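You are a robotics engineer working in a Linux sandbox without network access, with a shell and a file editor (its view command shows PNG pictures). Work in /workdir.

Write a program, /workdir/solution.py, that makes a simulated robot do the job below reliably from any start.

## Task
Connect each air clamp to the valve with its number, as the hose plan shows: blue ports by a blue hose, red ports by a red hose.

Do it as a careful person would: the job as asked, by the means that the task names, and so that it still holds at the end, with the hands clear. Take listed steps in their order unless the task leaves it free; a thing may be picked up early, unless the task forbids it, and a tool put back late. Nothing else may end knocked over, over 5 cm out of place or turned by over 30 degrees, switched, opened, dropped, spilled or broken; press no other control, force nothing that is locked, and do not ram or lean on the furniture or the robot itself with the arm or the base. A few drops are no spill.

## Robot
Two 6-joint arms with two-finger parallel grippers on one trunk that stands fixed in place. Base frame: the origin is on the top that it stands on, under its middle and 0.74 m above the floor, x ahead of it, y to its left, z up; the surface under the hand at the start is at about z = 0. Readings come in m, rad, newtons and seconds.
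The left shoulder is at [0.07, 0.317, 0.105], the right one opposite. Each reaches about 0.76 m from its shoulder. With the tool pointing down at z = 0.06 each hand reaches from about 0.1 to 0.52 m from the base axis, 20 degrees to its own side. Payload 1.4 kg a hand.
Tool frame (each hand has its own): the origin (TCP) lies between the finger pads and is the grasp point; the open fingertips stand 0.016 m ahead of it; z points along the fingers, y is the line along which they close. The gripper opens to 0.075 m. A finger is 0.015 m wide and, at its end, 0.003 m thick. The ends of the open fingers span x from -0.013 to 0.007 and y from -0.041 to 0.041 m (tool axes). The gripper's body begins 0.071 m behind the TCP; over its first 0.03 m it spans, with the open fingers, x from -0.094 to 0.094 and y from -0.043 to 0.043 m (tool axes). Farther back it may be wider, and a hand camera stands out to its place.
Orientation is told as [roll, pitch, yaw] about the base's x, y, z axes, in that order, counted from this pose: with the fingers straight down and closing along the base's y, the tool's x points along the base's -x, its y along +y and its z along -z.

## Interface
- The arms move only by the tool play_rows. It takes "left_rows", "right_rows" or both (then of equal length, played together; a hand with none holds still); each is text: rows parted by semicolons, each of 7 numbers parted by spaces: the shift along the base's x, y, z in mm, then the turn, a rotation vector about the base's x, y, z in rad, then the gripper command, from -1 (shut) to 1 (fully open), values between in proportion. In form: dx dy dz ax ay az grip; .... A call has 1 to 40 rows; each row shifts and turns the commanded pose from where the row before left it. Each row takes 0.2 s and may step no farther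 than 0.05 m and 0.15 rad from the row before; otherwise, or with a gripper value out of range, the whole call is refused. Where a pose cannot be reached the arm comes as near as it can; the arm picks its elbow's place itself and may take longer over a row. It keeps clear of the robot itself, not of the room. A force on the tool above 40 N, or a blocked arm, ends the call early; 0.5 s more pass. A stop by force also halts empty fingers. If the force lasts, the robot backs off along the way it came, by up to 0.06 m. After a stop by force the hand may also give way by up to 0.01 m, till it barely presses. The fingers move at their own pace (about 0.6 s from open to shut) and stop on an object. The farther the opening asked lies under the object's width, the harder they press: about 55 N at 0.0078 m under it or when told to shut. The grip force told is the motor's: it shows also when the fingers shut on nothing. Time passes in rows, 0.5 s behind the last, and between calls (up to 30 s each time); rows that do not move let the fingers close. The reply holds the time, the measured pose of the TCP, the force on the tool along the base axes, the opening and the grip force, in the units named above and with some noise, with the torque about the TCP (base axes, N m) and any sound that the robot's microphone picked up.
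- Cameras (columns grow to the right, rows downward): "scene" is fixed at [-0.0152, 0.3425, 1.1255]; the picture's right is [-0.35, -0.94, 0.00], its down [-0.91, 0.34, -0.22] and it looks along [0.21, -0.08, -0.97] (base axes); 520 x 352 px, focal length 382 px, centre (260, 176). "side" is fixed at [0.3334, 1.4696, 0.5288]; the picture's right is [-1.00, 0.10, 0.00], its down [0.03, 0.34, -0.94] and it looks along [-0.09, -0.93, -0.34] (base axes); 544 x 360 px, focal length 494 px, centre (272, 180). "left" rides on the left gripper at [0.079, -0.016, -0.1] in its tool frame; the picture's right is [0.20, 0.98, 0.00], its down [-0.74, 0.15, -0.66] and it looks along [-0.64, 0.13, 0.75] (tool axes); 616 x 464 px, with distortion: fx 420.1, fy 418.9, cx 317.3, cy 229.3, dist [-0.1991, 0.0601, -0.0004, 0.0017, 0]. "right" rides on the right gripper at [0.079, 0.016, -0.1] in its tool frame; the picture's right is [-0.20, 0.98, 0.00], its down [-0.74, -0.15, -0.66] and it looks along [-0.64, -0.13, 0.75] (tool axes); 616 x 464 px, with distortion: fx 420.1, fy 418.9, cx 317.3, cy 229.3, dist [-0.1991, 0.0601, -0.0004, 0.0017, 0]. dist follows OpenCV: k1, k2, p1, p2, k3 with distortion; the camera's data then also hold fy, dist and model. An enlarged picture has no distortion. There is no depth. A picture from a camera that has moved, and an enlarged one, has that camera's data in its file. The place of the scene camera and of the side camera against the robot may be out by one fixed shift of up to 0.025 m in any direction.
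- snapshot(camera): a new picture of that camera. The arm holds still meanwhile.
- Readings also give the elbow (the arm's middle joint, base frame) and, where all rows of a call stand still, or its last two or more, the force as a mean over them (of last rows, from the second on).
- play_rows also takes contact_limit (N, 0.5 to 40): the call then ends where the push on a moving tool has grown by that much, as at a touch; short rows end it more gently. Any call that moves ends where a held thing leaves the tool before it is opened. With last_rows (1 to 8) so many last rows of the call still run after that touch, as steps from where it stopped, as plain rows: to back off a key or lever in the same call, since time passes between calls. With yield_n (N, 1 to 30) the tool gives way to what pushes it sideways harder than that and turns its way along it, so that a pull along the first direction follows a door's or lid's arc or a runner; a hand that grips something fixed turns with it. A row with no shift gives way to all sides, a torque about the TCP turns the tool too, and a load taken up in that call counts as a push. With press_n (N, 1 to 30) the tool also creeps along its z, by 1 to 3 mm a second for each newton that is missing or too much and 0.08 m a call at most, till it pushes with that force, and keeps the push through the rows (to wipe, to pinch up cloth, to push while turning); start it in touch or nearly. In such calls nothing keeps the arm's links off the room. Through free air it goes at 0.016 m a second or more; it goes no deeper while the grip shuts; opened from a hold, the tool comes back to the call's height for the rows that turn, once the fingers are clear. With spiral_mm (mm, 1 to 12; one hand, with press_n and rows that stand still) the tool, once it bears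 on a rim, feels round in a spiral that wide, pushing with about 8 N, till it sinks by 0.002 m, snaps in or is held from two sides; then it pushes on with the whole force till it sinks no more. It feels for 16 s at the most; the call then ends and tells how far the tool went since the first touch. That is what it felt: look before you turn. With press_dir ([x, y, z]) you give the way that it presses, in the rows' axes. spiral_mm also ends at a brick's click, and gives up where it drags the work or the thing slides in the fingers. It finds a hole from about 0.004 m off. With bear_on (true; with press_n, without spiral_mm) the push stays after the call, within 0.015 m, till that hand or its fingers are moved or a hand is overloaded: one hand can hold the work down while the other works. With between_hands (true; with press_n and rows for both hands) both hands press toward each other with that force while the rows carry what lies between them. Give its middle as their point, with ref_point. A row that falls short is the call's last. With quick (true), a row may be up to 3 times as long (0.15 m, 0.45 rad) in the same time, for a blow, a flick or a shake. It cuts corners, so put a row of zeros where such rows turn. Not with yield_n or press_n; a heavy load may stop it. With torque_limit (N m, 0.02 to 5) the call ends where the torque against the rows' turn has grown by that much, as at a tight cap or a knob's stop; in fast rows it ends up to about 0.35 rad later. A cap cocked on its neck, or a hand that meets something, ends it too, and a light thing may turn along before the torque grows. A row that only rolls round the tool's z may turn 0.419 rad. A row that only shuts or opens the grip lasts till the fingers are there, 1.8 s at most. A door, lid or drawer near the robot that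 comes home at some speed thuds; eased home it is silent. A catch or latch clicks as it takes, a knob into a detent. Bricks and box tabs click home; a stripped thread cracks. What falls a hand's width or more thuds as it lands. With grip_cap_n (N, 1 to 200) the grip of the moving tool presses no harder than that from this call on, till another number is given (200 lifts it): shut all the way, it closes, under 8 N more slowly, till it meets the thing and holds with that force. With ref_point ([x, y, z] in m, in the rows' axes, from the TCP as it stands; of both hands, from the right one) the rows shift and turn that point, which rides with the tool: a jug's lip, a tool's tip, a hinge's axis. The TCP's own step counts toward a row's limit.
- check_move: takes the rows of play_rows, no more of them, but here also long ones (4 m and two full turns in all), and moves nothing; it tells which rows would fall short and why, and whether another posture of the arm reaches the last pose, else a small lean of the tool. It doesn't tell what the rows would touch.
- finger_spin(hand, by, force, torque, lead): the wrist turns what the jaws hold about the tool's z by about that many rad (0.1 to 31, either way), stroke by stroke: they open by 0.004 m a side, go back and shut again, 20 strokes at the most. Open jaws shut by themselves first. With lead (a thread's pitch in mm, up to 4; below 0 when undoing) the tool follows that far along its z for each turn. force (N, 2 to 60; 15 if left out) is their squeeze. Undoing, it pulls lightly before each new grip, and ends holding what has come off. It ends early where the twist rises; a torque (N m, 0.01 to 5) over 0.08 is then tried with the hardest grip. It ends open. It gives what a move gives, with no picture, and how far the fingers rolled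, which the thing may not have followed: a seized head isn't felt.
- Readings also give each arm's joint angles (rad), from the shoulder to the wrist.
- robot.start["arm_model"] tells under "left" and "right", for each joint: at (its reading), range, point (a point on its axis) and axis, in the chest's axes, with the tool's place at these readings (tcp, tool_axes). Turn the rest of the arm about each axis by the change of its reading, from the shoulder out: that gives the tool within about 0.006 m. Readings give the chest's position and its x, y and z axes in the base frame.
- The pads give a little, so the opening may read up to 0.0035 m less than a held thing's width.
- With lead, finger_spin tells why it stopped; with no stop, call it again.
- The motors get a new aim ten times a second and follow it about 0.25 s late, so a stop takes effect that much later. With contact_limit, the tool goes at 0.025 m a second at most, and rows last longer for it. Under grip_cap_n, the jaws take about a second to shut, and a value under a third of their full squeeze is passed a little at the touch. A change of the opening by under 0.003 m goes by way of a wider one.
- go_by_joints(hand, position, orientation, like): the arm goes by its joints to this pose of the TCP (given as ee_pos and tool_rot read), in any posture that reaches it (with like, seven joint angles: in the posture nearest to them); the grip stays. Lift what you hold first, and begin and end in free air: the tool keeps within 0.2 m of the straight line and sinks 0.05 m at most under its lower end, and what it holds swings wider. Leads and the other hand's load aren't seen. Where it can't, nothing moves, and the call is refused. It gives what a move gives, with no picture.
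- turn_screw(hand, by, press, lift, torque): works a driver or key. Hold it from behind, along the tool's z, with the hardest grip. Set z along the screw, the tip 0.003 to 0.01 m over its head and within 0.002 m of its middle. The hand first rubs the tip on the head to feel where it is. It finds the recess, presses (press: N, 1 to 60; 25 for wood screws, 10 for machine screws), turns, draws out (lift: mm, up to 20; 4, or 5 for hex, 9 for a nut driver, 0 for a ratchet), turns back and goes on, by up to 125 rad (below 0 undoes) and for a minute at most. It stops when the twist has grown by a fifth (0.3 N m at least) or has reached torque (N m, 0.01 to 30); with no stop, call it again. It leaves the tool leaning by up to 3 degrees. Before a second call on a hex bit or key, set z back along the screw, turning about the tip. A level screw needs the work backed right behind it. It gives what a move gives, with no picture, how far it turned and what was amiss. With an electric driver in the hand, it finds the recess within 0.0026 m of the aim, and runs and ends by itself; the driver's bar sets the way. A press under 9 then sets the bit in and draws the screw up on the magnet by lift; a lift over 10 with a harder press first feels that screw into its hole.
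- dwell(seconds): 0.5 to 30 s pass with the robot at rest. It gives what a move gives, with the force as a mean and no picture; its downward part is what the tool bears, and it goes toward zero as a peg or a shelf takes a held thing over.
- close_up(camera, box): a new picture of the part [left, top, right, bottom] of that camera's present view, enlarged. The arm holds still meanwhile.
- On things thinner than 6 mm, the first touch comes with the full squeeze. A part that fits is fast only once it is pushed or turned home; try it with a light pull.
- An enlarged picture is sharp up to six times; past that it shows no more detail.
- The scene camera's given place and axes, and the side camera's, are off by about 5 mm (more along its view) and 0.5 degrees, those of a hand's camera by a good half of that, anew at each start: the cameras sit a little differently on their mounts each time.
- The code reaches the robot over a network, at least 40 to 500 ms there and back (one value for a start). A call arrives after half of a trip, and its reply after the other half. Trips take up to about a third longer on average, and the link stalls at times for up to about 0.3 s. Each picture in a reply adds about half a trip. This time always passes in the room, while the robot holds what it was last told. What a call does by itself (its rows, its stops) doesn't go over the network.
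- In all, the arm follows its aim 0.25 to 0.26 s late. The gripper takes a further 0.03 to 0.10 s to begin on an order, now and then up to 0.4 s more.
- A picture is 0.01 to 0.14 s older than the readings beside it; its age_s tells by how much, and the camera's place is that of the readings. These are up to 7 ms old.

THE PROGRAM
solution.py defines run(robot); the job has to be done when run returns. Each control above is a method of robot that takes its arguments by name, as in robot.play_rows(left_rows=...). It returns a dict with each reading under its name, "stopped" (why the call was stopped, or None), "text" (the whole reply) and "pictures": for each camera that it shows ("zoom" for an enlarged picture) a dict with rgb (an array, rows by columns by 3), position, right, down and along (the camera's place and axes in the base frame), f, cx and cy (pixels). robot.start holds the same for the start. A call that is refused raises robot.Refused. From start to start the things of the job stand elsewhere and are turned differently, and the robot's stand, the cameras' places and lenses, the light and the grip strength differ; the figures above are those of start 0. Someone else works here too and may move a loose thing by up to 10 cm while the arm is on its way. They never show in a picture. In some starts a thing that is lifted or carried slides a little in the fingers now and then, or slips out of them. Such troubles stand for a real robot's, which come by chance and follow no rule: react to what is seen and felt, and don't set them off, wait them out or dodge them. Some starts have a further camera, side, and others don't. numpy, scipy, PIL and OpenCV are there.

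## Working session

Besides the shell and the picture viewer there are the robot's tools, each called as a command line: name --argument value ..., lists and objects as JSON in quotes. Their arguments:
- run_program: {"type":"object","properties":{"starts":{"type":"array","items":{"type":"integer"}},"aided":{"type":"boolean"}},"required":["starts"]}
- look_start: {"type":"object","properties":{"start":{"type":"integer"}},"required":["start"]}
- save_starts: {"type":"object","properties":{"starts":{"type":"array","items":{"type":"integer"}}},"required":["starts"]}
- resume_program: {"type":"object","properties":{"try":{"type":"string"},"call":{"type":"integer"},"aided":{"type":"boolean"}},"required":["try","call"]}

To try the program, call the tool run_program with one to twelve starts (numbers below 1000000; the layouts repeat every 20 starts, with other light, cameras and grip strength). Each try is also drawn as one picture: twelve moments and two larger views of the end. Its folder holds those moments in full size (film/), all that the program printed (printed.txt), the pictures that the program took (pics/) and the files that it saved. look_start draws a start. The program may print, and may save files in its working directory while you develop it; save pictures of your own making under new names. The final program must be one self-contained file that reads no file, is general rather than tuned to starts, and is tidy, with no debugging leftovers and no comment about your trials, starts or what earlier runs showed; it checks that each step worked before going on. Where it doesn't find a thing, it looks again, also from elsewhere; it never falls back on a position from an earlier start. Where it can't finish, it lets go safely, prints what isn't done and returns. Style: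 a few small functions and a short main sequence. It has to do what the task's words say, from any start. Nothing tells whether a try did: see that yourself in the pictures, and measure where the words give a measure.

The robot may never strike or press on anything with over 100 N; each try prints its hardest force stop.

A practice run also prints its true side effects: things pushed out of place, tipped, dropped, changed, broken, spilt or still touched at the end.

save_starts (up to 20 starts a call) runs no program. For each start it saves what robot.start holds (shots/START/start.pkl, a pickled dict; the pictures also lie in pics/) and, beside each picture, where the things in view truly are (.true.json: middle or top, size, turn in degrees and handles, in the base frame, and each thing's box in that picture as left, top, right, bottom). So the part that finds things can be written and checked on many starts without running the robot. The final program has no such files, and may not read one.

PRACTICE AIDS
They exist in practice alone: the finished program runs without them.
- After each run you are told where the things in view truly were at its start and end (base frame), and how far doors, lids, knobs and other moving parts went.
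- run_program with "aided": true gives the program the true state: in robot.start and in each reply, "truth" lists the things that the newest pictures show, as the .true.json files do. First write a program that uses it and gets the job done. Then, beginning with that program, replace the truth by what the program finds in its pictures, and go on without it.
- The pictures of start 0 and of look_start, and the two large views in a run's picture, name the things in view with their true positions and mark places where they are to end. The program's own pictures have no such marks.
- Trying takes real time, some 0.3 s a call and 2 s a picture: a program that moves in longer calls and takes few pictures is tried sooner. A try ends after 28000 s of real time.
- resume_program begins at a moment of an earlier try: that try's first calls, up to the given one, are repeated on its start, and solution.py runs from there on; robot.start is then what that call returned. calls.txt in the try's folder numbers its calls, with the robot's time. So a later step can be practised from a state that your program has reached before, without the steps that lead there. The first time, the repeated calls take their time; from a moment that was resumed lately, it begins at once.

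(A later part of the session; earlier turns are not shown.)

```bash
cd /workdir; cat src/a_core.py
```

```text
"""Connects the four air clamps to their valves, with the left arm and its hand camera.

A lying plug is taken with the fingers leaning toward its tip. Leaning the other way, they hold it
upright and push it into its port till it clicks. Places are in the fixture's frame: the origin is on the
table under its middle, x points to the valves. Lengths are in metres, angles in radians.
"""
from collections import namedtuple

import cv2
import numpy as np
from scipy import ndimage
from scipy.optimize import least_squares
from scipy.spatial.transform import Rotation
import dev  #D

X, Y, UP = np.eye(3)
DEG = np.pi / 180

# The fixture: its ports and its solids (x range, |y| range, top).
TOP = 0.044
PORTS = {}
for n, (clamp_x, clamp_side) in enumerate([(0.01, 1), (-0.09, 1), (-0.09, -1), (0.01, -1)], 1):
    for tone, valve_x, clamp_y in (("blue", 0.111, 0.127), ("red", 0.144, 0.16)):
        PORTS["valve", n, tone] = np.array([valve_x, (2.5 - n) * 0.064, TOP])
        PORTS["clamp", n, tone] = np.array([clamp_x, clamp_side * clamp_y, TOP])
SOLIDS = [(-0.15, 0.17, 0, 0.19, 0.012), (-0.135, 0.055, 0, 0.065, 0.032), (0.074, 0.158, 0, 0.12, TOP),
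          (-0.019, 0.034, 0.073, 0.179, TOP), (-0.119, -0.065, 0.073, 0.179, TOP),
          (0.012, 0.028, 0.04, 0.097, 0.062), (-0.088, -0.072, 0.04, 0.097, 0.062)]

# A plug: half the length and the radius of its sleeve, the length and radius of its nut, its tip from the
# sleeve's middle, how deep that goes into a port, and the height of its axis when it lies.
SLEEVE, SLEEVE_R, NUT, NUT_R, TIP, DEPTH, REST = 0.01, 0.0066, 0.007, 0.0078, 0.03, 0.0125, 0.0075

# The hand, in tool axes: the middle of the pads, the open fingertips, and points on its hull.
PAD, CORNERS = np.array([0, 0, 0.01]), np.array([(x, y, 0.0157) for x in (-0.008, 0.007) for y in (-0.012, 0.012)])
STIFFNESS = np.array([200, 180, 180, 14, 15, 15])
FINGERTIPS = np.array([[0.007, -0.0392, 0.0157], [0.007, 0.0392, 0.0157]])
HULL = np.array([np.linspace((x0, y * w0 + off, z0), (x1, y * w1 + off, z1), 5) for y in (-1, 0, 1) for x0, w0, z0, x1, w1, z1, off in [
    (-0.018, 0.007, 0, -0.094, 0.036, -0.05, 0), (0.007, 0.006, -0.005, 0.012, 0.029, -0.055, 0),
    (0.02, 0.043, -0.071, 0.035, 0.035, -0.19, 0), (-0.09, 0.043, -0.08, -0.04, 0.035, -0.19, 0),
    (0.04, 0.004, -0.12, 0.094, 0.011, -0.097, -0.016), (0.094, 0.011, -0.097, 0.11, 0.011, -0.11, -0.016)]]).reshape(-1, 3)
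SPREAD = np.sign(HULL * Y) * (HULL[:, 2:] > -0.06)

# The ports in the order of work, and places on one side of the fixture at which to look for hoses.
ORDER = [(kind, n, colour) for n in (1, 2, 4, 3) for colour in ("red", "blue") for kind in ("clamp", "valve")]
LOOKOUTS = np.array([(0.02, 0.26), (0.15, 0.26), (-0.16, 0.22), (-0.05, 0.12), (0.12, 0.1), (0.2, 0.38), (0, 0.42), (-0.2, 0.36)])

# A hose is traced in strides; it is between these numbers of them long.
STRIDE, STRIDES = 0.008, (44, 56)

# The best heading of the hand at each port (degrees), and the level at which it comes there.
HEADING = {"clamp": {1: 235, 2: 250, 3: 90, 4: 125}, "valve": {1: 225, 2: 190, 3: 170, 4: 135}}
LEVEL = {"clamp": 0.15, "valve": 0.2}
LEAN = 33 * DEG
PAINT, BRASS = False, True
Plug = namedtuple("Plug", "colour centre axis")


class Failed(Exception):
    """A step did not work."""


def unit(v):
    return v / np.linalg.norm(v, axis=-1, keepdims=True)


def dot(a, b):
    return (a * b).sum(-1)


def wrap(angle):
    return (angle + np.pi) % (2 * np.pi) - np.pi


def azimuth(v):
    return np.arctan2(v[..., 1], v[..., 0])


def turn(axis, angle=1.0):
    return Rotation.from_rotvec(np.asarray(angle)[..., None] * axis).as_matrix()


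def attitude(heading, lean=0.0, tilt=0.0):
    """Tool axes with the camera's side toward heading, the fingers leaning that way and tilted across it."""
    heading, lean, tilt = np.broadcast_arrays(heading, lean, tilt)
    return turn(UP, heading - np.pi) @ turn(X, tilt) @ turn(Y, lean) @ np.diag([-1.0, 1, -1])


def height(points, margin=0.0):
    """How high the fixture and the hose plan behind it stand at these places."""
    x, y = points[..., 0], np.abs(points[..., 1])
    top = np.clip(1.3 * (x + margin - 0.18), 0, 0.23) * (y < 0.215 + margin)
    for x0, x1, y0, y1, z in SOLIDS:
        top = np.maximum(top, z * ((x > x0 - margin) & (x < x1 + margin) & (y > y0 - margin) & (y < y1 + margin)))
    return top


def clearance(p, R, filled, margin, opening):
    """The least height of the hand's hull over the fixture and the plugs that stand in the filled ports."""
    hull = p[..., None, :] + (HULL + np.asarray(opening)[..., None, None] / 2 * SPREAD) @ np.swapaxes(R, -1, -2)
    top = height(hull, margin)
    for key in filled:
        top = np.maximum(top, 0.09 * (np.linalg.norm((hull - PORTS[key])[..., :2], axis=-1) < 0.006 + margin))
    return (hull[..., 2] - top).min(-1)


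def sample(image, pixels, outside=0):
    return cv2.remap(image, pixels.astype(np.float32), None, cv2.INTER_LINEAR, borderValue=outside)


def reading(reply):
    return np.array(reply["left_ee_pos"]), Rotation.from_euler("xyz", reply["left_tool_rot"]).as_matrix() * [-1, 1, -1]


class Chain:
    """Closed-form kinematics of the left arm, in the base frame."""

    def __init__(self, start):
        model, chest = start["arm_model"]["left"], np.array(start["chest position"])
        self.at, self.range, point, axis = (np.delete(model[k], 2, 0) for k in ("at", "range", "point", "axis"))
        self.point, self.axis = P, A = point + chest, unit(axis)
        self.tcp, self.R = model["tcp"] + chest, Rotation.from_matrix(np.transpose(model["tool_axes"])).as_matrix()
        wrist = P[4] + A[4] * dot(P[5] - P[4], A[4])
        self.wrist = (wrist - self.tcp) @ self.R
        self.link = dot(P[3] - wrist, A[4]), dot(P[3] - wrist, np.cross(A[4], A[3]))
        self.lengths = np.linalg.norm(P[2] - P[1]), np.linalg.norm(P[3] - P[2])
        self.zero = np.zeros(6)
        self.zero = self.at - self.joints(self.tcp, self.R)

    def joints(self, p, R):
        """Joint angles for tool poses."""
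        wrist, x, z = p + R @ self.wrist, R[..., 0], R[..., 2]
        out = unit((wrist - self.point[0]) * [1, 1, 0])
        side = np.cross(UP, out)
        yaw_axis = unit(np.cross(z, side))
        forearm_end = wrist + self.link[0] * yaw_axis + self.link[1] * np.cross(yaw_axis, side)
        r = dot(forearm_end - self.point[0], out) - np.linalg.norm((self.point[1] - self.point[0])[:2])
        h, (a, b) = forearm_end[..., 2] - self.point[1, 2], self.lengths
        elbow = np.arccos(np.clip((r * r + h * h - a * a - b * b) / (2 * a * b), -1, 1))
        upper = np.arctan2(r, h) - np.arctan2(b * np.sin(elbow), a + b * np.cos(elbow))
        return self.zero + np.stack([azimuth(out) * self.axis[0, 2], upper, elbow,
                                     np.arctan2(-yaw_axis[..., 2], dot(yaw_axis, out)) - upper - elbow,
                                     np.arcsin(dot(z, side).clip(-1, 1)),
                                     np.arctan2(dot(np.cross(z, yaw_axis), x), -dot(yaw_axis, x))], -1)

    def pose(self, q):
        p, R = self.tcp, self.R
        for i in range(5, -1, -1):
            T = turn(self.axis[i], q[..., i] - self.at[i])
            p, R = self.point[i] + (T @ (p - self.point[i])[..., None])[..., 0], T @ R
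        return p, R


class View:
    """A picture of the hand camera, with the camera's place and axes."""

    def __init__(self, picture, eye, axes):
        self.picture, self.rgb, self.eye, self.axes = picture, picture["rgb"], eye, axes
        self.focal = np.array([picture["f"], picture.get("fy", picture["f"])])
        self.centre = np.array([picture["cx"], picture["cy"]])

    def project(self, points):
        local = (points - self.eye) @ self.axes
        xy = (local[..., :2] / np.maximum(local[..., 2:], 1e-3)).clip(-2, 2)
        k1, k2, p1, p2 = self.picture.get("dist", np.zeros(4))[:4]
        r2, shear = dot(xy, xy)[..., None], np.array([p2, p1])
        return (xy * (1 + k1 * r2 + k2 * r2 * r2 + 2 * dot(xy, shear)[..., None]) + r2 * shear) * self.focal + self.centre

    def patch(self, middle, half, step, across=X, down=Y):
        """The picture laid on a square in space: its colours and the places that they belong to."""
        s = np.arange(-half, half + step / 2, step)
        places = middle + s[None, :, None] * across + s[:, None, None] * down
        return sample(self.rgb, self.project(places)), places

    def along_ray(self, point, z):
        """The place at height z that is seen in line with point."""
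        return self.eye + (point - self.eye) * (z - self.eye[2]) / (point[2] - self.eye[2])


class Arm:
    """The left arm. Its errors are six joint offsets, its camera's turn and shift, and the fixture's place and turn."""

    def __init__(self, robot):
        self.robot, self.chain, self.errors, self.gain = robot, Chain(robot.start), np.zeros(16), np.ones(3, np.float32)
        self.rings, self.tips, self.opening, self.held, self.filled, self.loose = [], None, 0.075, None, set(), []
        self.heard, self.aim, self.dice = set(), None, np.random.default_rng(0)
        self.unhidden = np.ones(robot.start["pictures"]["left"]["rgb"].shape[:2], np.float32)
        p, R = reading(robot.start)
        self.camera = camera = robot.start["pictures"]["left"]
        self.mount = (camera["position"] - p) @ R, R.T @ np.stack([camera[k] for k in ("right", "down", "along")], 1)
        self.note(robot.start)

    def note(self, reply):
        self.q, self.width = self.chain.joints(*reading(reply)), reply["left_gripper_width"]
        self.heard |= {sound for sound in ("snap", "pop") for line in reply["text"].split("\n") if "heard" in line and sound in line}
        return reply

    def pose(self, q=None, errors=None):
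        """The tool's true place and axes."""
        q, errors = self.q if q is None else q, self.errors if errors is None else errors
        (p, R), T = self.chain.pose(q + errors[:6]), turn(UP, errors[15])
        return (p - errors[12:15]) @ T, T.T @ R

    def joints(self, p, R):
        """Joint angles for true tool poses, and how far they keep from the joints' ends, full stretch and the arm's own foot."""
        T, (low, high) = turn(UP, self.errors[15]), self.chain.range.T
        q = self.chain.joints(p @ T.T + self.errors[12:15], T @ R) - self.errors[:6]
        aloof = [2 * (np.linalg.norm((p + R @ part - self.shoulder)[..., :2], axis=-1) - 0.105) for part in (self.mount[0], self.chain.wrist)]
        return q, np.min([(q - low).min(-1), (high - q).min(-1), 0.5 * (q[..., 2] - 0.45), *aloof], 0)

    @property
    def shoulder(self):
        return (self.chain.point[0] - self.errors[12:15]) @ turn(UP, self.errors[15])

    def posture(self, p, R, level=0.0):
        """Joint angles for the pose, raised to the level, with the fingers leaning outward as little as the arm needs."""
        rise, lean = (v.ravel() for v in np.meshgrid(np.linspace(max(level - p[2], 0), 0, 6), np.arange(50) * DEG))
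        side = np.cross(UP, unit((p - self.shoulder) * [1, 1, 0]))
        q, margin = self.joints(p + rise[:, None] * UP, turn(side, -lean) @ R)
        return q[np.argmin(lean - 20 * rise + 20 * np.maximum(0.04 - margin, 0))]

    def lens(self, errors=None):
        """The camera's true place and axes on the tool."""
        errors = self.errors if errors is None else errors
        return self.mount[0] + errors[9:12], turn(errors[6:9]) @ self.mount[1]

    def view(self, picture, q=None, errors=None):
        (p, R), (eye, axes) = self.pose(q, errors), self.lens(errors)
        return View(picture, p + R @ eye, R @ axes)

    def look(self, points=None):
        """A new picture, enlarged round the points if there are any."""
        if points is None:
            reply = self.robot.snapshot(camera="left")
        else:
            size, pixels = np.array(self.camera["rgb"].shape[1::-1]), self.view(self.camera).project(points)
            half = size / 2 * np.clip((np.ptp(pixels, axis=0) / size).max(), 1 / 4, 1)
            middle = np.clip((pixels.max(0) + pixels.min(0)) / 2, half, size - half)
            reply = self.robot.close_up(camera="left", box=[int(v) for v in (*(middle - half), *(middle + half))])
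        picture = reply["pictures"]["left" if points is None else "zoom"]
        dev.seen(self, reply)  #D
        return self.view(dict(picture, rgb=cv2.GaussianBlur(picture["rgb"] * self.gain, (0, 0), 0.8 if points is not None else 0.4)))

    def play(self, rows, **options):
        grip = self.opening / 0.0375 - 1
        text = ";".join(" ".join(f"{v:.4f}" for v in (*row, grip)) for row in rows)
        reply = self.note(self.robot.play_rows(left_rows=text, **options))
        dev.played(self, rows, options, reply)  #D
        if reply["stopped"] or "out of reach" in reply["text"]:
            self.aim = None
        if self.held and self.width < NUT_R:
            self.held = None
            raise Failed("the plug slipped out of the fingers")
        return reply

    def grip(self, opening, **options):
        self.opening, self.held = opening, None if opening else self.held
        return self.play(np.zeros((1, 6)), **options)

    def follow(self, stops, step=0.04, pushing=False, **options):
        """Goes by the joints through these postures. The last one stays the aim if the tool is pushing toward it."""
        path, self.aim = [self.q if self.aim is None else self.aim], stops[-1] if pushing else None
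        for q in stops:
            p, R = self.chain.pose(np.linspace(path[-1], q, 21))
            effort = max(np.linalg.norm(np.diff(p, axis=0), axis=1).max() / step,
                         Rotation.from_matrix(R[1:] @ R[:-1].transpose(0, 2, 1)).magnitude().max() / 0.14)
            path += list(np.linspace(path[-1], q, int(20 * effort) + 2)[1:])
        p, R = self.chain.pose(np.array(path))
        rows = np.c_[np.diff(p, axis=0) * 1000, Rotation.from_matrix(R[1:] @ R[:-1].transpose(0, 2, 1)).as_rotvec()]
        for first in range(0, len(rows), 40):
            reply = self.play(rows[first:first + 40], **options)
            if reply["stopped"]:
                break
        dev.followed(self, path, reply, pushing or None)  #D
        return reply

    def move(self, p, R, **options):
        return self.follow([self.posture(p, R)], **options)

    def shift(self, by, **options):
        p, R = self.pose()
        return self.move(p + by, R, **options)

    def touch_down(self, p, R):
        """Lowers the tool to a little under the pose, till it bears on something near it."""
        for limit in (6, 9, 12):
            if not self.move(p - 0.008 * UP, R, contact_limit=limit)["stopped"] or self.pose()[0][2] < p[2] + 0.004:
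                break

    def push(self, p, R, force, step=0.003):
        """Aims past the pose by as much as the soft joints give way under this force."""
        place, axes = self.pose(self.q + 1e-4 * np.eye(7, 6, -1))
        pads = place + axes @ PAD
        return self.follow([self.joints(p, R)[0] + (pads[1:] - pads[0]) @ force / 1e-4 / STIFFNESS], step, pushing=True)

    def settle(self, p, R, **options):
        """Goes to the pose, again and again while the soft joints leave the tool short of it."""
        for _ in range(4):
            if self.move(p, R, step=0.01, **options)["stopped"]:
                raise Failed("the hand met something")
            if np.linalg.norm(self.pose()[0] - p) < 0.0012:
                break

    def travel(self, p, R, level=0.19):
        """Goes up to the level, across, and down to the pose. If a hose catches it, it goes back and tries from a little aside."""
        start, axes = self.pose()
        for _ in range(3):
            stops = [self.posture(*self.pose(), level), self.posture(p, R, level), self.posture(p, R)]
            stopped = self.follow(stops, 0.04 if self.opening else 0.02)["stopped"]
            if not stopped and np.abs(self.q - stops[-1]).max() < 0.15:
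                return
            if stopped and np.linalg.norm((self.pose()[0] - start)[:2]) < 0.08:
                self.move(start + 0.015 * UP, axes, step=0.02)
                self.shift(0.04 * unit(self.dice.normal(size=3) * [1, 1, 0]) + 0.01 * UP, step=0.02)
            elif stopped:
                break
        raise Failed("the arm was stopped on its way")

    def strain(self, p, R, room=0.005, opening=0.014):
        """A cost for poses: small where arm and hand have room to spare, endless where they have none."""
        margin, (tight, wide) = self.joints(p, R)[1], (clearance(p, R, self.filled, beside, opening) > room for beside in (0.007, 0.013))
        return np.where((margin > 0.05) & tight, 0.02 / np.maximum(margin, 0.05) + 0.6 * ~wide, np.inf)

    def choose(self, p, R, cost, room=0.005, opening=0.014):
        """The cheapest of these poses that the arm can take with room round the hand, or None."""
        cost = cost + self.strain(p, R, room, opening)
        return (p[cost.argmin()], R[cost.argmin()]) if cost.min() < np.inf else None

    def look_at(self, points, distance, earlier=(), heading=None, lean=None):
        """Takes a picture of as many of the points as it can, from above and away from the earlier views, or with a wanted attitude."""
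        headings, leans, tilts, rays, nearer = np.mgrid[0:360:15, -30:41:10, -30:31:15, -11:-20:-8, 0:2].reshape(5, -1)
        headings, leans, tilts, rays = DEG * np.array([headings, leans, tilts, rays])
        R, (eye, axes) = attitude(headings, leans, tilts), self.lens()
        ways = (R @ axes @ np.c_[0 * rays, np.sin(rays), np.cos(rays)][..., None])[..., 0]
        eyes = (points.min(0) + points.max(0)) / 2 - (distance - 0.05 * nearer)[:, None] * ways
        p, shown = eyes - R @ eye, sample(self.unhidden, View(self.camera, eyes[:, None], R @ axes).project(points))
        cost = 2 * ways[:, 2] - 4 * shown.mean(1) - 0.5 * rays + 0.2 * nearer + 100 * np.maximum(0.17 - p[:, 2], 0) * (heading is None)
        cost += 0.25 * np.abs(self.joints(p, R)[0] - self.q).max(1) + sum(1.5 * np.exp(-dot(eyes - view.eye, eyes - view.eye) / 0.1 ** 2) for view in earlier)
        if heading is not None:
            cost += 5 * (np.abs(wrap(headings - heading)) + np.abs(leans - lean) + np.abs(tilts) + nearer) + 100 * np.maximum(0.12 - p[:, 2], 0)
        pose = self.choose(p, R, cost, 0.04)
        if pose:
            self.travel(*pose)
        return self.look()
```

```bash
cd /workdir; cat src/d_steps.py | head -420
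```

```text
def ball(centre, radius):
    return centre + radius * np.r_[np.eye(3), -np.eye(3)]


def side_of(key):
    return np.sign(2.5 - key[1])


def other_end(key):
    return ("valve" if key[0] == "clamp" else "clamp", *key[1:])


def seated(key):
    return Plug(key[2], PORTS[key] + (TIP - DEPTH) * UP, -UP)


def swivel(held):
    """The angle of a held plug against the fingers: positive with its tip on the camera's side."""
    return np.arctan2(held.axis[0], held.axis[2])


def tip_of(plug):
    return plug.centre + TIP * plug.axis


def loose_plugs(arm, view, middle, half, colour, least=0.63):
    """The plugs of this colour in the picture that stand in no port."""
    places = [seated(key).centre for key in arm.filled if key[2] == colour]
    return [plug for plug in spot_plugs(view, middle, half, colour, least)
            if all(np.linalg.norm(view.along_ray(plug.centre, place[2]) - place) > 0.012 for place in places)]


def area(middle, half_length, heights=(0,)):
    return np.array([middle * [1, 1, 0] + (x * half_length, y, z) for x in (-1, -0.5, 0, 0.5, 1) for y in (-0.05, 0, 0.05) for z in heights])


def survey(arm, points, views, distance):
    """Adds a picture of the points to the views, and the loose plugs in it to those that the arm knows of."""
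    views.append(arm.look_at(points + arm.dice.normal(0, 0.008, 3), distance, views))
    found = [plug for colour in ("blue", "red") for plug in loose_plugs(arm, views[-1], points.mean(0) * [1, 1, 0], 0.25, colour)]
    arm.loose += [plug for plug in found if all(apart(plug, other) > 0.006 for other in arm.loose)]
    dev.log("survey", " ".join("%s(%.0f,%.0f,%.0f)%.0f" % (p.colour[0], *(p.centre * 1000), np.degrees(azimuth(p.axis))) for p in found))  #D


def free_plug(arm, key):
    """A plug of a hose of the port's colour on the port's side: of the hose nearest to the middle, the one nearer to the valves."""
    side, views = side_of(key), []
    first = 0 if key[1] in (1, 4) else {"red": 0.15, "blue": -0.16}[key[2]]
    for x, y in sorted(LOOKOUTS, key=lambda place: np.hypot(place[0] - first, 2 * (place[1] - 0.26))):
        survey(arm, area(np.array([x, side * y, 0]), 0.1), views, 0.35)
        plugs = [plug for plug in arm.loose if plug.colour == key[2] and side * plug.centre[1] > -0.1 * (height(plug.centre) > 0)]
        if plugs:
            nearest = min(plugs, key=lambda plug: abs(plug.centre[0]))
            return max(plugs, key=lambda plug: plug.centre[0] - (apart(plug, nearest) > 0.06) + 2 * bool(grasp_pose(arm, plug, fussy=True)))
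    raise Failed("no plug was found for it")


def follow_hose(arm, plug, side):
    """Looks at a plug's hose from one place after another till it is traced to its other plug. Gives what trace gives."""
    views, points = [], area(plug.centre + side * 0.05 * Y, 0.14, (0.01, 0.1))
    survey(arm, points, views, 0.36)
    for _ in range(5):
        survey(arm, points, views, 0.36 if len(views) < 4 else 0.3)
        course, sure, end = trace(arm, views, plug)
        if end and len(views) > 2:
            break
        if sure.mean() > 0.5:
            points = np.r_[course[::4], course[-1:]]
    return course, sure, end


def seat(R):
    """How a plug that lies on the ground comes to sit between fingers that touch the ground beside it."""
    down = -R[..., 2, :]
    axis = unit(np.cross(Y, down))
    return Plug(None, UP * (((down @ CORNERS.T).max(-1) - REST) / down[..., 2])[..., None] + 0.0035 * axis, axis)


def gap_for(skew):
    """How wide the fingers open for a plug that lies askew by this angle."""
    return 2 * SLEEVE_R / np.cos(skew) + 0.015 * np.tan(np.abs(skew)) + 0.008


def grasp_pose(arm, plug, loath=0.1, fussy=False):
    """A pose that takes the plug by its sleeve, as well in line with it and leaning as far toward its tip as the hand can."""
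    skew, tilt = (20, 20) if fussy else (65, 30)
    skews, leans, tilts = DEG * np.mgrid[-skew:skew + 1:5, -47.5:33:5, -tilt:tilt + 1:10].reshape(3, -1)
    R, error = attitude(azimuth(plug.axis) + skews, leans, tilts), np.clip(plug.centre[2] - height(plug.centre) - REST, -0.005, 0.005) * UP
    p = plug.centre - error - np.einsum("nij,nj->ni", R, seat(R).centre) + 0.015 * np.sin(skews)[:, None] ** 2 * R[:, :, 0] * [1, 1, 0]
    cost = np.abs(skews) + 4 * skews ** 2 + 2 * np.abs(tilts) - 1.0 * leans + loath * Rotation.from_matrix(R @ arm.pose()[1].T).magnitude()
    pose = arm.choose(p, R, cost, opening=gap_for(skews))
    return pose and (pose[0] + error, pose[1])


def measure_lying(arm, plug):
    """Looks closely at a plug that lies in view."""
    view = arm.look(ball(plug.centre, 0.05))
    near = [other for other in loose_plugs(arm, view, plug.centre, 0.045, plug.colour, 0.45) if apart(other, plug) < 0.025]
    dev.dump("lying", (view.picture, view.eye, view.axes, plug, dev.S["truth"], arm.errors))  #D
    guess = min(near, key=lambda other: apart(other, plug), default=plug)
    guesses = [guess._replace(axis=unit(guess.axis * [1, 1, 0] + slope * UP)) for slope in (0, -0.6, 0.4)]
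    plug, support = fit_plug(view, guesses, plug_outline, lambda c, a: np.c_[(c - guess.centre) / [0.01, 0.01, 0.003], a[:, 2] / 0.15])
    dev.log("lying", plug.centre * 1000, plug.axis, support, len(near), dev.truth(arm, plug))  #D
    if support < 0.35 and not near:
        raise Failed("the plug is not where it was")
    return plug if support > 0.35 else guess


def measure_held(arm, points=np.zeros((0, 3))):
    """Measures how the plug sits between the fingers. The picture also shows the points."""
    (p, R), (eye, axes), held = arm.pose(), arm.lens(), arm.held
    view, across = arm.look(np.r_[ball(p + R @ (held.centre + 0.005 * X), 0.03), points]), np.cross(Y, held.axis)
    dev.dump("held", (view.picture, *arm.lens(), held, dev.S["truth"], arm.errors, arm.pose()))  #D
    for slides, changes in (([0], (0, -20, 20)), ((-0.007, 0.007), (0, -25, 25))):
        guesses = [Plug(held.colour, held.centre + slide * held.axis, turn(Y, change * DEG) @ held.axis) for slide in slides for change in changes]
        seen, support = fit_plug(View(view.picture, eye, axes), guesses, held_outline, lambda c, a: np.c_[
            (c - held.centre * [1, 0, 1]) / [0.005, 0.001, 0.005], (c - held.centre) @ across / 0.0005, a[:, 1] / 0.02])
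        dev.log("held", seen.centre * 1000, "phi %.0f was %.0f" % (np.degrees(swivel(seen)), np.degrees(swivel(held))), "support", support, dev.truth(arm, seen, True))  #D
        if support > 0.3:
            arm.held = seen._replace(axis=held.axis if abs(swivel(seen) - swivel(held)) < 3 * DEG else seen.axis)
            return view
    raise Failed("the plug is not seen between the fingers")


def take(arm, held, R):
    """Shuts the fingers on the plug that lies between them like held, lifts it and sees how it sits."""
    arm.grip(0, grip_cap_n=200)
    if not 0.011 < arm.width < 0.0165:
        raise Failed("the fingers did not close on the plug")
    arm.held = held
    arm.shift(0.04 * unit(UP - R[2, 1] * R[:, 1]), step=0.02)
    measure_held(arm)


def hover(arm, plug):
    """Brings the open fingers over a lying plug and looks at it. Gives the plug and the pose that takes it."""
    pose, arm.opening = grasp_pose(arm, plug), 0.036
    for looks in range(3):
        if not pose:
            break
        p, R = pose
        above = p + (0.035 + 0.5 * (height(p, 0.035) - height(p))) * unit(UP - R[2, 1] * R[:, 1])
        arm.travel(above, R, level=0.1 if looks else 0.19)
        plug = measure_lying(arm, plug)
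        pose = grasp_pose(arm, plug, 1.5)
        if pose and np.linalg.norm(pose[0] - p) < 0.025 and Rotation.from_matrix(pose[1] @ R.T).magnitude() < 16 * DEG:
            return plug, *pose
    raise Failed("the plug is out of reach")


def pick(arm, plug):
    """Takes a lying plug by its sleeve and lifts it. One that lies against an edge is first drawn away from it."""
    plug, p, R = hover(arm, plug)
    skew, across = np.arcsin(abs(plug.axis @ R[:, 1])), unit(R[:, 1] * [1, 1, 0])
    arm.grip(min(gap_for(skew), 0.075))
    arm.settle(p + 0.017 * unit(UP - R[2, 1] * R[:, 1]), R, contact_limit=15)
    arm.touch_down(p, R)
    dev.log("touch", (arm.pose()[0] - p) * 1000, arm.pose()[0][2] * 1000, "skew %.0f lean %.0f tilt %.0f" % (np.degrees(skew), *np.degrees(np.arcsin(R[2, :2]))))  #D
    edges = [height(plug.centre + way * arm.opening / 2 * across, 0.006) for way in (1, -1)]
    if edges[0] != edges[1] and (arm.opening + 0.003) * abs(R[2, 1]) < 0.011:
        away = np.sign(edges[1] - edges[0]) * across
        arm.shift(0.012 * away - 0.002 * UP, step=0.004)
        p = p + 0.014 * away
        arm.touch_down(p, R)
        dev.log("raked", (arm.pose()[0] - p) * 1000)  #D
    if abs(R[2, 1]) > 0.1:
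        arm.push(arm.pose()[0], R, -4 * UP, step=0.01)
    if arm.pose()[0][2] > p[2] + 0.007:
        raise Failed("a finger could not get down beside the plug")
    take(arm, seat(R)._replace(colour=plug.colour), R)


def well_held(arm):
    """Whether the plug is nearly enough in line with the fingers to be pushed into a port."""
    if swivel(arm.held) < 35 * DEG or not -0.004 < (arm.held.centre - PAD) @ arm.held.axis < 0.011:
        raise Failed("the plug does not sit well between the fingers")
    return swivel(arm.held) < 76 * DEG


def swivelled(held, axis):
    """The held plug after it has turned between the pads to this axis."""
    return held._replace(centre=held.centre + (PAD - held.centre) @ held.axis * (held.axis - axis), axis=axis)


def table_spots(arm, key):
    """Places and headings for a plug on the port's side of the table, with a cost for what is in the way there."""
    x, y, headings = np.mgrid[-0.2:0.15:0.02, 0.23:0.36:0.02, 0:2 * np.pi:10 * DEG].reshape(3, -1)
    spots, ways = np.c_[x, side_of(key) * y, np.full(len(x), REST)], turn(UP, headings) @ X
    cost = 100 * (height(spots + 0.02 * ways, 0.015) + height(spots - 0.02 * ways, 0.015))
    for other in arm.loose:
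        cost += sum(weight * np.maximum(0.045 - np.linalg.norm(spots - back * ways - other.centre, axis=1), 0) for back, weight in ((0, 150), (0.05, 40)))
    if other_end(key) in arm.filled:
        cost += 50 * np.maximum(np.linalg.norm(spots - PORTS[other_end(key)], axis=1) - 0.26, 0)
    return spots, headings, cost


def tow(arm, key, course, sure):
    """Takes a hose a little behind its loose plug, where its course begins, and lays that end out on the open table."""
    steps, backs, leans, tilts = np.mgrid[4:len(course) - 18, 0:2, -30:31:15, -15:16:15].reshape(4, -1)
    points, ways = course[steps], unit(course[steps - 2] - course[steps + 2])
    R = attitude(azimuth(ways) + np.pi * backs, leans * DEG, tilts * DEG)
    p = np.maximum(points, (height(points, 0.01) + REST)[:, None] * UP - [1, 1, 0]) - R @ PAD
    cost = 0.08 * np.abs(steps - 7) + 2 * np.abs(ways[:, 2]) + DEG * (np.abs(leans) + 2 * np.abs(tilts)) + 10 * ~sure[steps] + arm.dice.normal(0, 0.1, len(p))
    cost += 30 * np.maximum(height(points, 0.016) - points[:, 2], 0) + arm.strain(p, R, opening=0.028)
    if cost.min() > 10:
        raise Failed("its hose is out of reach")
    step, p, R, way, lean = (values[cost.argmin()] for values in (steps, p, R, ways, leans))
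    dev.log("tow", step, course[0] * 1000, "at", p * 1000, "way %.0f slope %.2f" % (np.degrees(azimuth(way)), way[2]), "h%.0f b%.0f" % (np.degrees(azimuth(R[:, 0])), lean), cost.min())  #D
    arm.opening = 0.028
    arm.travel(p + 0.04 * UP, R)
    arm.settle(p + 0.025 * UP, R, contact_limit=15)
    dev.save("tow", arm.look().rgb)  #D
    arm.touch_down(p, R)
    arm.grip(0, grip_cap_n=6)
    dev.log("hose width", arm.width * 1000, (arm.pose()[0] - p) * 1000)  #D
    if arm.width < 0.002:
        raise Failed("the fingers did not close on the hose")
    spots, headings, cost = table_spots(arm, key)
    turns = wrap(headings - azimuth(way))
    targets, axes = spots - STRIDE * step * turn(UP, headings) @ X + 0.008 * UP, turn(UP, turns) @ R
    goal = np.array([-0.06, side_of(key) * 0.27, 0]) + arm.dice.normal(0, 0.015, 3)
    cost += 12 * np.linalg.norm(spots - goal, axis=1) + np.abs(wrap(headings + side_of(key) * 120 * DEG)) + 10 * (np.abs(turns) > 110 * DEG)
    cost += 100 * np.maximum(np.linalg.norm(targets - course[-1], axis=1) - STRIDE * (len(course) - step - 10), 0)
    pose = arm.choose(targets - axes @ PAD, axes, cost)
    if pose:
        dev.log("tow to", pose[0] * 1000, "h%.0f" % np.degrees(azimuth(pose[1][:, 0])))  #D
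        arm.travel(*pose, level=0.06 + min(STRIDE * step, 0.08))
        dev.save("towed", arm.look().rgb)  #D
        dev.log("hose width", arm.width * 1000)  #D
    let_go(arm, key)


def lay(arm, key, stray=0.0):
    """Lays the held plug flat on a free spot of the table where the hand can lean over it. Gives the hand's attitude."""
    held, (here, axes), (spots, headings, cost) = arm.held, arm.pose(), table_spots(arm, key)
    flat, leaning = attitude(headings, np.clip(90 * DEG - swivel(held), -40 * DEG, LEAN)), attitude(headings, LEAN)
    cost += 12 * np.linalg.norm(spots - here - arm.dice.normal(0, stray, 3), axis=1) + np.abs(wrap(headings - azimuth(axes @ held.axis)))
    cost += 40 * np.maximum(-0.08 - spots[:, 0], 0) * (key[1] in (1, 4))
    pose = arm.choose(spots - flat @ held.centre + 0.003 * UP, flat, cost + arm.strain(spots - leaning @ seat(leaning[0]).centre, leaning))
    if not pose:
        raise Failed("there is no room to set the plug down")
    p, R = pose
    arm.travel(p + 0.017 * UP, R, level=0.07 if abs(here[1]) > 0.2 else 0.18)
    arm.touch_down(p - 0.003 * UP, R)
    dev.log("set down", p * 1000, "h%.0f" % np.degrees(azimuth(R[:, 0])), (arm.pose()[0] - p) * 1000)  #D
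    return R


def reseat(arm, key, stray):
    """Brings the plug more in line with the fingers: they loosen and lean over while it lies on the table."""
    flat = lay(arm, key, stray)
    attitudes = attitude(azimuth(flat[:, 0]), np.linspace(np.arcsin(flat[2, 0]), LEAN, 6))
    spot = arm.pose()[0] + flat @ seat(flat).centre
    places = [spot - R @ seat(R).centre for R in attitudes]
    colour = arm.held.colour
    arm.grip(0, grip_cap_n=8)
    arm.follow([arm.posture(p, R) for p, R in zip(places, attitudes)])
    arm.touch_down(places[-1] - 0.002 * UP, attitudes[-1])
    dev.log("reseat", (arm.pose()[0] - places[-1]) * 1000, "loose 8")  #D
    arm.grip(0.0165)
    take(arm, seat(attitudes[-1])._replace(colour=colour), attitudes[-1])


def downward(R, slope):
    """A step down that also goes to the camera's side by slope."""
    return slope * unit(R[..., 0] * [1, 1, 0]) - UP


def tilt_of(held, R):
    return swivel(held) + np.arcsin(R[2, 0])


def port_attitude(arm, key, shunned):
    """The hand's attitude at a port: leaning so that the held plug stands as upright as there is room for."""
    headings, leans = DEG * np.mgrid[0:360:5, 20:61:2.5].reshape(2, -1)
    R, tilts = attitude(headings, -leans), swivel(arm.held) - leans
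    p = PORTS[key] - DEPTH * UP - np.einsum("nij,nj->ni", R, tip_of(swivelled(arm.held, -R[..., 2, :])))
    cost = 4 * np.abs(tilts - 4 * DEG) + 0.7 * np.abs(wrap(headings - HEADING[key[0]][key[1]] * DEG))
    cost += sum(2 * np.exp(-(wrap(headings - heading) / 0.4) ** 2) for heading in shunned)
    pose = arm.choose(p, R, np.where(arm.joints(p - 0.05 * R[:, :, 2], R)[1] > 0.03, cost, np.inf), 0.008)
    if not pose:
        raise Failed("the port is out of reach")
    return pose[1]


def standing(arm, key):
    """The plug that stands in this port, how high it is over its seat, and the share of its outline that the picture bears out."""
    view = arm.look(ball(PORTS[key] + 0.015 * UP, 0.03))
    port = fit_ring(view, key)[0]
    home = port + (TIP - DEPTH) * UP
    guesses = [Plug(key[2], home + rise * UP, -UP) for rise in (0, 0.006)]
    plug, support = fit_plug(view, guesses, held_outline if arm.held else plug_outline, lambda c, a: np.c_[(c - home) / [0.001, 0.001, 0.01], a[:, :2] / 0.07])
    dev.log("gap" if arm.held else "standing", key, (plug.centre - home) * 1000, support)  #D
    return plug, plug.centre[2] - home[2], support


def straighten(arm, R):
    """Swivels the plug, whose tip is caught in the port, upright between the loosened fingers."""
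    held = swivelled(arm.held, -R[..., 2, :])
    p = arm.pose()[0] + R @ (tip_of(arm.held) - tip_of(held))
    arm.grip(0, grip_cap_n=15)
    arm.push(p, R, 8 * downward(R, 0.9))
    dev.log("pivot", (arm.pose()[0] - p) @ attitude(azimuth(R[:, 0])) * [1000, 1000, -1000])  #D
    arm.grip(0, grip_cap_n=200)
    arm.push(arm.pose()[0], R, 8 * downward(R, 0.2))
    arm.held = held
    measure_held(arm)


def enter(arm, port, R):
    """Sets the plug's tip onto the port, presses lightly and stands the plug upright. Tells whether it went in."""
    p, slope = port - R @ tip_of(arm.held), np.tan(tilt_of(arm.held, R))
    arm.settle(p - 0.006 * downward(R, 0.12), R)
    arm.heard -= {"snap"}
    arm.off = lambda: (arm.pose()[0] + R @ tip_of(arm.held) - port) @ attitude(azimuth(R[:, 0])) * [1000, 1000, -1000]  #D
    dev.log("before", arm.off(), "tilt %.0f" % np.degrees(np.arccos(-(R @ arm.held.axis)[2])), "soft", 15)  #D
    arm.push(p + 0.002 * downward(R, 0.12), R, 0 * UP)
    dev.log("near", arm.off())  #D
    arm.push(arm.pose()[0], R, 5 * downward(R, 0.12))
    dev.log("caught", arm.off())  #D
    arm.push(arm.pose()[0], R, 8 * downward(R, slope), step=0.005)
    dev.log("press 9", arm.off())  #D
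    for _ in range(2):
        if tilt_of(arm.held, R) > 10 * DEG:
            straighten(arm, R)
            dev.log("straight", arm.off())  #D
    return (arm.pose()[0] + R @ tip_of(arm.held))[2] < port[2] - 0.0055 and tilt_of(arm.held, R) < 15 * DEG


def press_home(arm, key, R):
    """Pushes the entered plug home, harder and rocking it if it binds. Tells whether it clicked or is seen to be home."""
    tip = tip_of(arm.held)
    place = (arm.pose()[0] + R @ tip) * [1, 1, 0] + (TOP - DEPTH) * UP
    for force, rock, sway in ((16, 0, 0), (21, 0, 0), (24, -2, 0), (24, 2, 3), (24, 1, -3)):
        A = R @ turn(Y, rock * DEG) @ turn(np.cross(Y, arm.held.axis), sway * DEG)
        stopped = arm.push(place - A @ tip, A, force * downward(R, 0.2), step=0.005)["stopped"]
        dev.log("press", force, rock, sway, arm.off(), arm.heard)  #D
        if stopped or "snap" in arm.heard or (arm.pose()[0] + A @ tip)[2] > TOP - 0.01:
            break
    if not stopped:
        arm.push(place - A @ tip, A, -2 * UP, step=0.02)
    if "snap" in arm.heard:
        return True
    _, gap, support = standing(arm, key)
    return gap < 0.0015 and support > 0.4


def release(arm, key, R):
    """Lets go and looks whether the plug is home. One that stands high is taken again and pressed. Tells whether it is home."""
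    for _ in range(3):
        arm.grip(0.026, grip_cap_n=200)
        arm.shift(-0.05 * R[:, 2], step=0.02)
        plug, gap, support = standing(arm, key)
        if gap < 0.0013 and support > 0.4 or "snap" in arm.heard and support < 0.5:
            return True
        if support < 0.3:
            raise Failed("the plug fell out of its port")
        held = Plug(key[2], PAD - 0.005 * R[2] + 0.002 * np.cross(Y, R[2]), -R[2])
        arm.settle(plug.centre - R @ held.centre, R, contact_limit=15)
        arm.grip(0)
        arm.held = held
        measure_held(arm)
        if not press_home(arm, key, R):
            break
    return False


def plug_in(arm, key, port, R):
    """Pushes the held plug into the port seen at this place and lets go. Tells how far it got."""
    try:
        if not enter(arm, port, R):
            return "missed"
        if not press_home(arm, key, R):
            return "stuck"
    except Failed:
        if arm.held:
            raise
    return "home" if release(arm, key, R) else "stuck"


def insert(arm, key):
    """Brings the held plug to its port and plugs it in. Tells whether its hold was good enough for that."""
    shunned, R, sweep = [], None, 0.04
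    for ahead, aside in ((1, 0), (0, 0), (1, 1.5), (1, -1.5), (-1.5, 0), (3, 0), (-3, 0)):
        if not well_held(arm):
            return False
        before, R = R, port_attitude(arm, key, shunned)
        p = PORTS[key] + 0.014 * UP - R @ tip_of(arm.held)
        if before is None or abs(wrap(azimuth(R[:, 0]) - azimuth(before[:, 0]))) > 0.3:
            arm.travel(p - sweep * R[:, 2] + (0.04 - sweep) * UP, R, level=LEVEL[key[0]])
        arm.settle(p, R)
        port, sight = fit_ring(measure_held(arm, ball(PORTS[key], 0.02)), key)
        dev.log("ring", key, "h%.0f b%.0f" % (np.degrees(azimuth(R[:, 0])), np.degrees(np.arcsin(R[2, 0]))), (port - PORTS[key]) * 1000, sight)  #D
        if sight < 0.4 and len(shunned) < 2:
            shunned.append(azimuth(R[:, 0]))
        elif well_held(arm):
            outcome = plug_in(arm, key, (port if sight > 0.25 else PORTS[key]) + turn(UP, azimuth(R[:, 0])) @ [ahead, aside, 0] / 1000, R)
            if outcome == "home":
                arm.filled.add(key)
                return True
            dev.log("MISSED", outcome)  #D
            if not arm.held:
                break
            arm.push(arm.pose()[0], R, 0 * UP, step=0.02)
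            arm.shift(0.025 * UP, step=0.01)
            measure_held(arm)
            if outcome == "stuck" or aside < 0:
                R, sweep = None, 0.02 - sweep
    raise Failed("the plug did not click in")
```

```bash
cd /workdir; cat src/b_calib.py; cat src/z_main.py
```

```text
def tint(rgb, colour):
    """How blue, red or brassy the pixels are."""
    r, g, b = np.moveaxis(rgb, -1, 0)
    if colour == "blue":
        return (b - np.maximum(r, 0.9 * g)) / (b + 12)
    if colour == "red":
        return (r - np.maximum(g, b)) / (r + 12) - 0.1
    return np.minimum((g - b) / (g + 12), 1.3 * (g / (r + 1) - 0.45))


def find_rings(view, middle, half, colour, step=0.0005):
    """The coloured rings round the ports in a square of the picture, the clearest first."""
    rgb, places = view.patch(middle, half + 0.016, step)
    slope = np.gradient(cv2.GaussianBlur(tint(rgb, colour), (0, 0), 0.0005 / step), step * 1000)
    size = np.hypot(*slope)
    offset = np.mgrid[-0.016:0.016 + step / 2:step, -0.016:0.016 + step / 2:step]
    radius = np.hypot(*offset) + 1e-9
    rims = np.exp(-((radius - 0.0057) / 0.0008) ** 2) - np.exp(-((radius - 0.0115) / 0.0008) ** 2)
    score = sum(cv2.filter2D(s * size / (size ** 2 + 0.04 ** 2), -1, rims * o / radius / np.abs(rims).sum())
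                for s, o in zip(slope, offset))
    peaks = np.argwhere(((score == ndimage.maximum_filter(score, 21)) & (score > 0.3))[1:-1, 1:-1]) + 1
    found = []
    for j, i in sorted(peaks, key=lambda peak: -score[tuple(peak)]):
        a, b, c = np.array([score[j, i - 1:i + 2], score[j - 1:j + 2, i], np.full(3, 0)]).T
        found.append((places[j, i] + step / 2 * (a - c) / np.minimum(a - 2 * b + c, -1e-9), score[j, i]))
    return found


def clear_rings(view, middle):
    return [(colour, place) for colour in ("blue", "red")
            for place, score in find_rings(view, middle, 0.22, colour) if score > 0.5]


def match_rings(rings, shift=np.zeros(3), angle=0.0):
    """The ports that the rings belong to, if the fixture lies shifted and turned like this."""
    T = turn(UP, angle)
    return [(port, place) for (_, _, colour), port in PORTS.items() for seen, place in rings
            if seen == colour and np.linalg.norm(T @ port + shift - place) < 0.022]


def fit_errors(arm):
    """Fits the arm's errors to all the rings and fingertips that it has seen."""
    def misfit(errors):
        parts = [errors[:6] / 0.03, errors[6:9] / 0.006, errors[9:12] / 0.004, errors[14:15] / 0.005]
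        parts += [(arm.view(arm.camera, q, errors).project(ports) - pixels).ravel() for q, ports, pixels in arm.rings]
        if arm.tips is not None:
            parts.append(3 * (View(arm.camera, *arm.lens(errors)).project(FINGERTIPS) - arm.tips).ravel())
        return np.concatenate(parts)
    arm.errors = least_squares(misfit, arm.errors, loss="soft_l1", x_scale=0.01).x
    dev.log("errors", np.degrees(arm.errors[:9]), arm.errors[9:] * 1000, "rms", np.std(misfit(arm.errors)[13:]), [len(r[1]) for r in arm.rings])  #D


def learn(arm, view, matches):
    if len(matches) >= 3:
        ports, places = map(np.array, zip(*matches))
        arm.rings.append((arm.q, ports, view.project(places)))


def find_fixture(arm):
    """Looks round in front of the arm till it sees the pattern of the sixteen rings."""
    shoulder = arm.chain.point[0] * [1, 1, 0]
    for reach, bearing in ((0.3, -10), (0.3, -35), (0.3, 15), (0.42, -10), (0.35, -60), (0.35, 40)):
        middle = shoulder + turn(UP, bearing * DEG) @ [reach, 0, TOP]
        view = arm.look_at(middle[None], 0.38, heading=np.pi + bearing * DEG, lean=-20 * DEG)
        rings, guesses = clear_rings(view, middle), []
        for blue, red in ((a, b) for first, a in rings for second, b in rings if (first, second) == ("blue", "red")):
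            for kind, n, colour in PORTS:
                if colour == "blue" and abs(np.linalg.norm(red - blue) - 0.033) < 0.006:
                    angle = wrap(azimuth(red - blue) - azimuth(PORTS[kind, n, "red"] - PORTS[kind, n, "blue"]))
                    shift = blue - turn(UP, angle) @ PORTS[kind, n, "blue"]
                    guesses.append((match_rings(rings, shift, angle), [*shift, angle]))
        matches, place = max(guesses, key=lambda guess: len(guess[0]), default=([], None))
        if len(matches) >= 9:
            arm.errors[12:] = place
            learn(arm, view, matches)
            return view
    raise Failed("the fixture was not found")


def find_fingertips(arm, pictures):
    """The pixels of the open fingertips: they are what stays dark in all the pictures."""
    view, tips = View(dict(arm.camera, rgb=np.max(pictures, 0)), *arm.mount), []
    for tip in FINGERTIPS:
        rgb, places = view.patch(tip, 0.012, 0.0001, Y, unit(np.cross(Y, view.eye - tip)))
        grey = rgb.max(2)
        parts = ndimage.label(grey < np.percentile(grey, [5, 80]).mean())[0]
        finger = parts == np.bincount(parts[-1], parts[-1] > 0).argmax()
        top = np.argmax(finger.sum(1) >= 12)
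        tips.append(view.project(places[top][finger[top + 10]].mean(0)))
    return np.array(tips)


def calibrate(arm):
    """Finds the fixture, the arm's errors, what the open fingers hide and the camera's colour cast."""
    view = find_fixture(arm)
    pictures = [arm.camera["rgb"], view.rgb]
    for x, y, heading, lean in ((-0.03, 0.12, 270, 15), (-0.02, 0.1, 225, -20), (0.1, 0, 180, -20),
                                (-0.02, -0.1, 135, -20), (-0.03, -0.12, 90, 15)):
        fit_errors(arm)
        view = arm.look_at(np.array([[x, y, TOP]]), 0.25, heading=heading * DEG, lean=lean * DEG)
        learn(arm, view, match_rings(clear_rings(view, TOP * UP)))
        pictures.append(view.rgb)
    arm.tips = find_fingertips(arm, pictures)
    fit_errors(arm)
    brightest = np.max(pictures, 0).max(2)
    arm.unhidden = np.float32(cv2.blur(np.float32(brightest < np.percentile(brightest, [15, 70]).mean()), (15, 15)) < 0.3)
    grey = np.mean(pictures, 0)[brightest < np.percentile(brightest, 20)].mean(0)
    arm.gain = (grey[1] / grey * [1.06, 1, 0.92]).astype(np.float32)
    dev.log("gain", arm.gain, grey)  #D


def let_go(arm, key):
    """Frees the hand. A plug that it holds is first laid on the table."""
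    try:
        if arm.held:
            lay(arm, key, 0.04)
    except Failed:
        pass
    arm.grip(0.03, grip_cap_n=200)
    arm.shift(0.04 * UP, step=0.02)


def fetch(arm, key):
    """Picks up a plug of the right hose for this port. One that lies awkwardly is first towed into the open."""
    tows, fumbled = 0, False
    for _ in range(6):
        arm.grip(0.075)
        arm.loose, hose = [], None
        if other_end(key) in arm.filled:
            course, sure, plug = follow_hose(arm, seated(other_end(key)), side_of(key))
            hose = course[::-1], sure[::-1]
        else:
            plug = free_plug(arm, key)
        arm.loose = [other for other in arm.loose if not plug or apart(other, plug) > 0.015]
        try:
            if plug and not fumbled and grasp_pose(arm, plug, fussy=tows % 3 < 2):
                fumbled = True
                return pick(arm, plug)
            tows, fumbled = tows + 1, False
            tow(arm, key, *hose or follow_hose(arm, plug, side_of(key))[:2])
        except Failed as reason:
            dev.log("FAILED", key, reason)  #D
            dev.side(arm, True)  #D
            let_go(arm, key)
    raise Failed("its plug could not be picked up")


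def connect(arm, key):
    """Fetches a plug and pushes it into this port, setting it right between the fingers where that is needed."""
    fetch(arm, key)
    for stray in (0, 0.02, 0.04):
        if insert(arm, key):
            return
        reseat(arm, key, stray)
    if not insert(arm, key):
        raise Failed("its plug does not sit well between the fingers")


def inspect(arm):
    """Looks over all the ports from above for any that has lost its plug. The hand ends high over the fixture."""
    arm.grip(0.075)
    arm.heard -= {"pop"}
    views = []
    for group in ("clamp", (1, 2)), ("valve", (1, 2, 3, 4)), ("clamp", (3, 4)):
        for _ in range(2):
            views.append(arm.look_at(np.array([port for (kind, n, _), port in PORTS.items() if kind == group[0] and n in group[1]]), 0.3, views))
            dev.save("top", views[-1].rgb)  #D
            arm.filled -= {key for key in arm.filled if any(score > 0.72 for _, score in find_rings(views[-1], PORTS[key], 0.008, key[2]))}
    dev.log("inspected", len(arm.filled))  #D


def run(robot):
    arm = dev.resume(robot, Arm, calibrate)
    order = ORDER[dev.FIRST:dev.LIMIT]
    for _ in range(40):
        missing = sorted((key for key in order if key not in arm.filled), key=lambda key: other_end(key) not in arm.filled)
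        if not missing or dev.S['t'] > dev.TIME:
            break
        dev.checkpoint(arm, None, missing[0])  #D
        try:
            connect(arm, missing[0])
        except Failed as reason:
            dev.log("FAILED", missing[0], reason)  #D
            dev.side(arm, True)  #D
            let_go(arm, missing[0])
        if "pop" in arm.heard or arm.filled >= set(order):
            inspect(arm)
    print("missing", missing[:2], len(arm.filled))
    dev.side(arm, True)  #D
```

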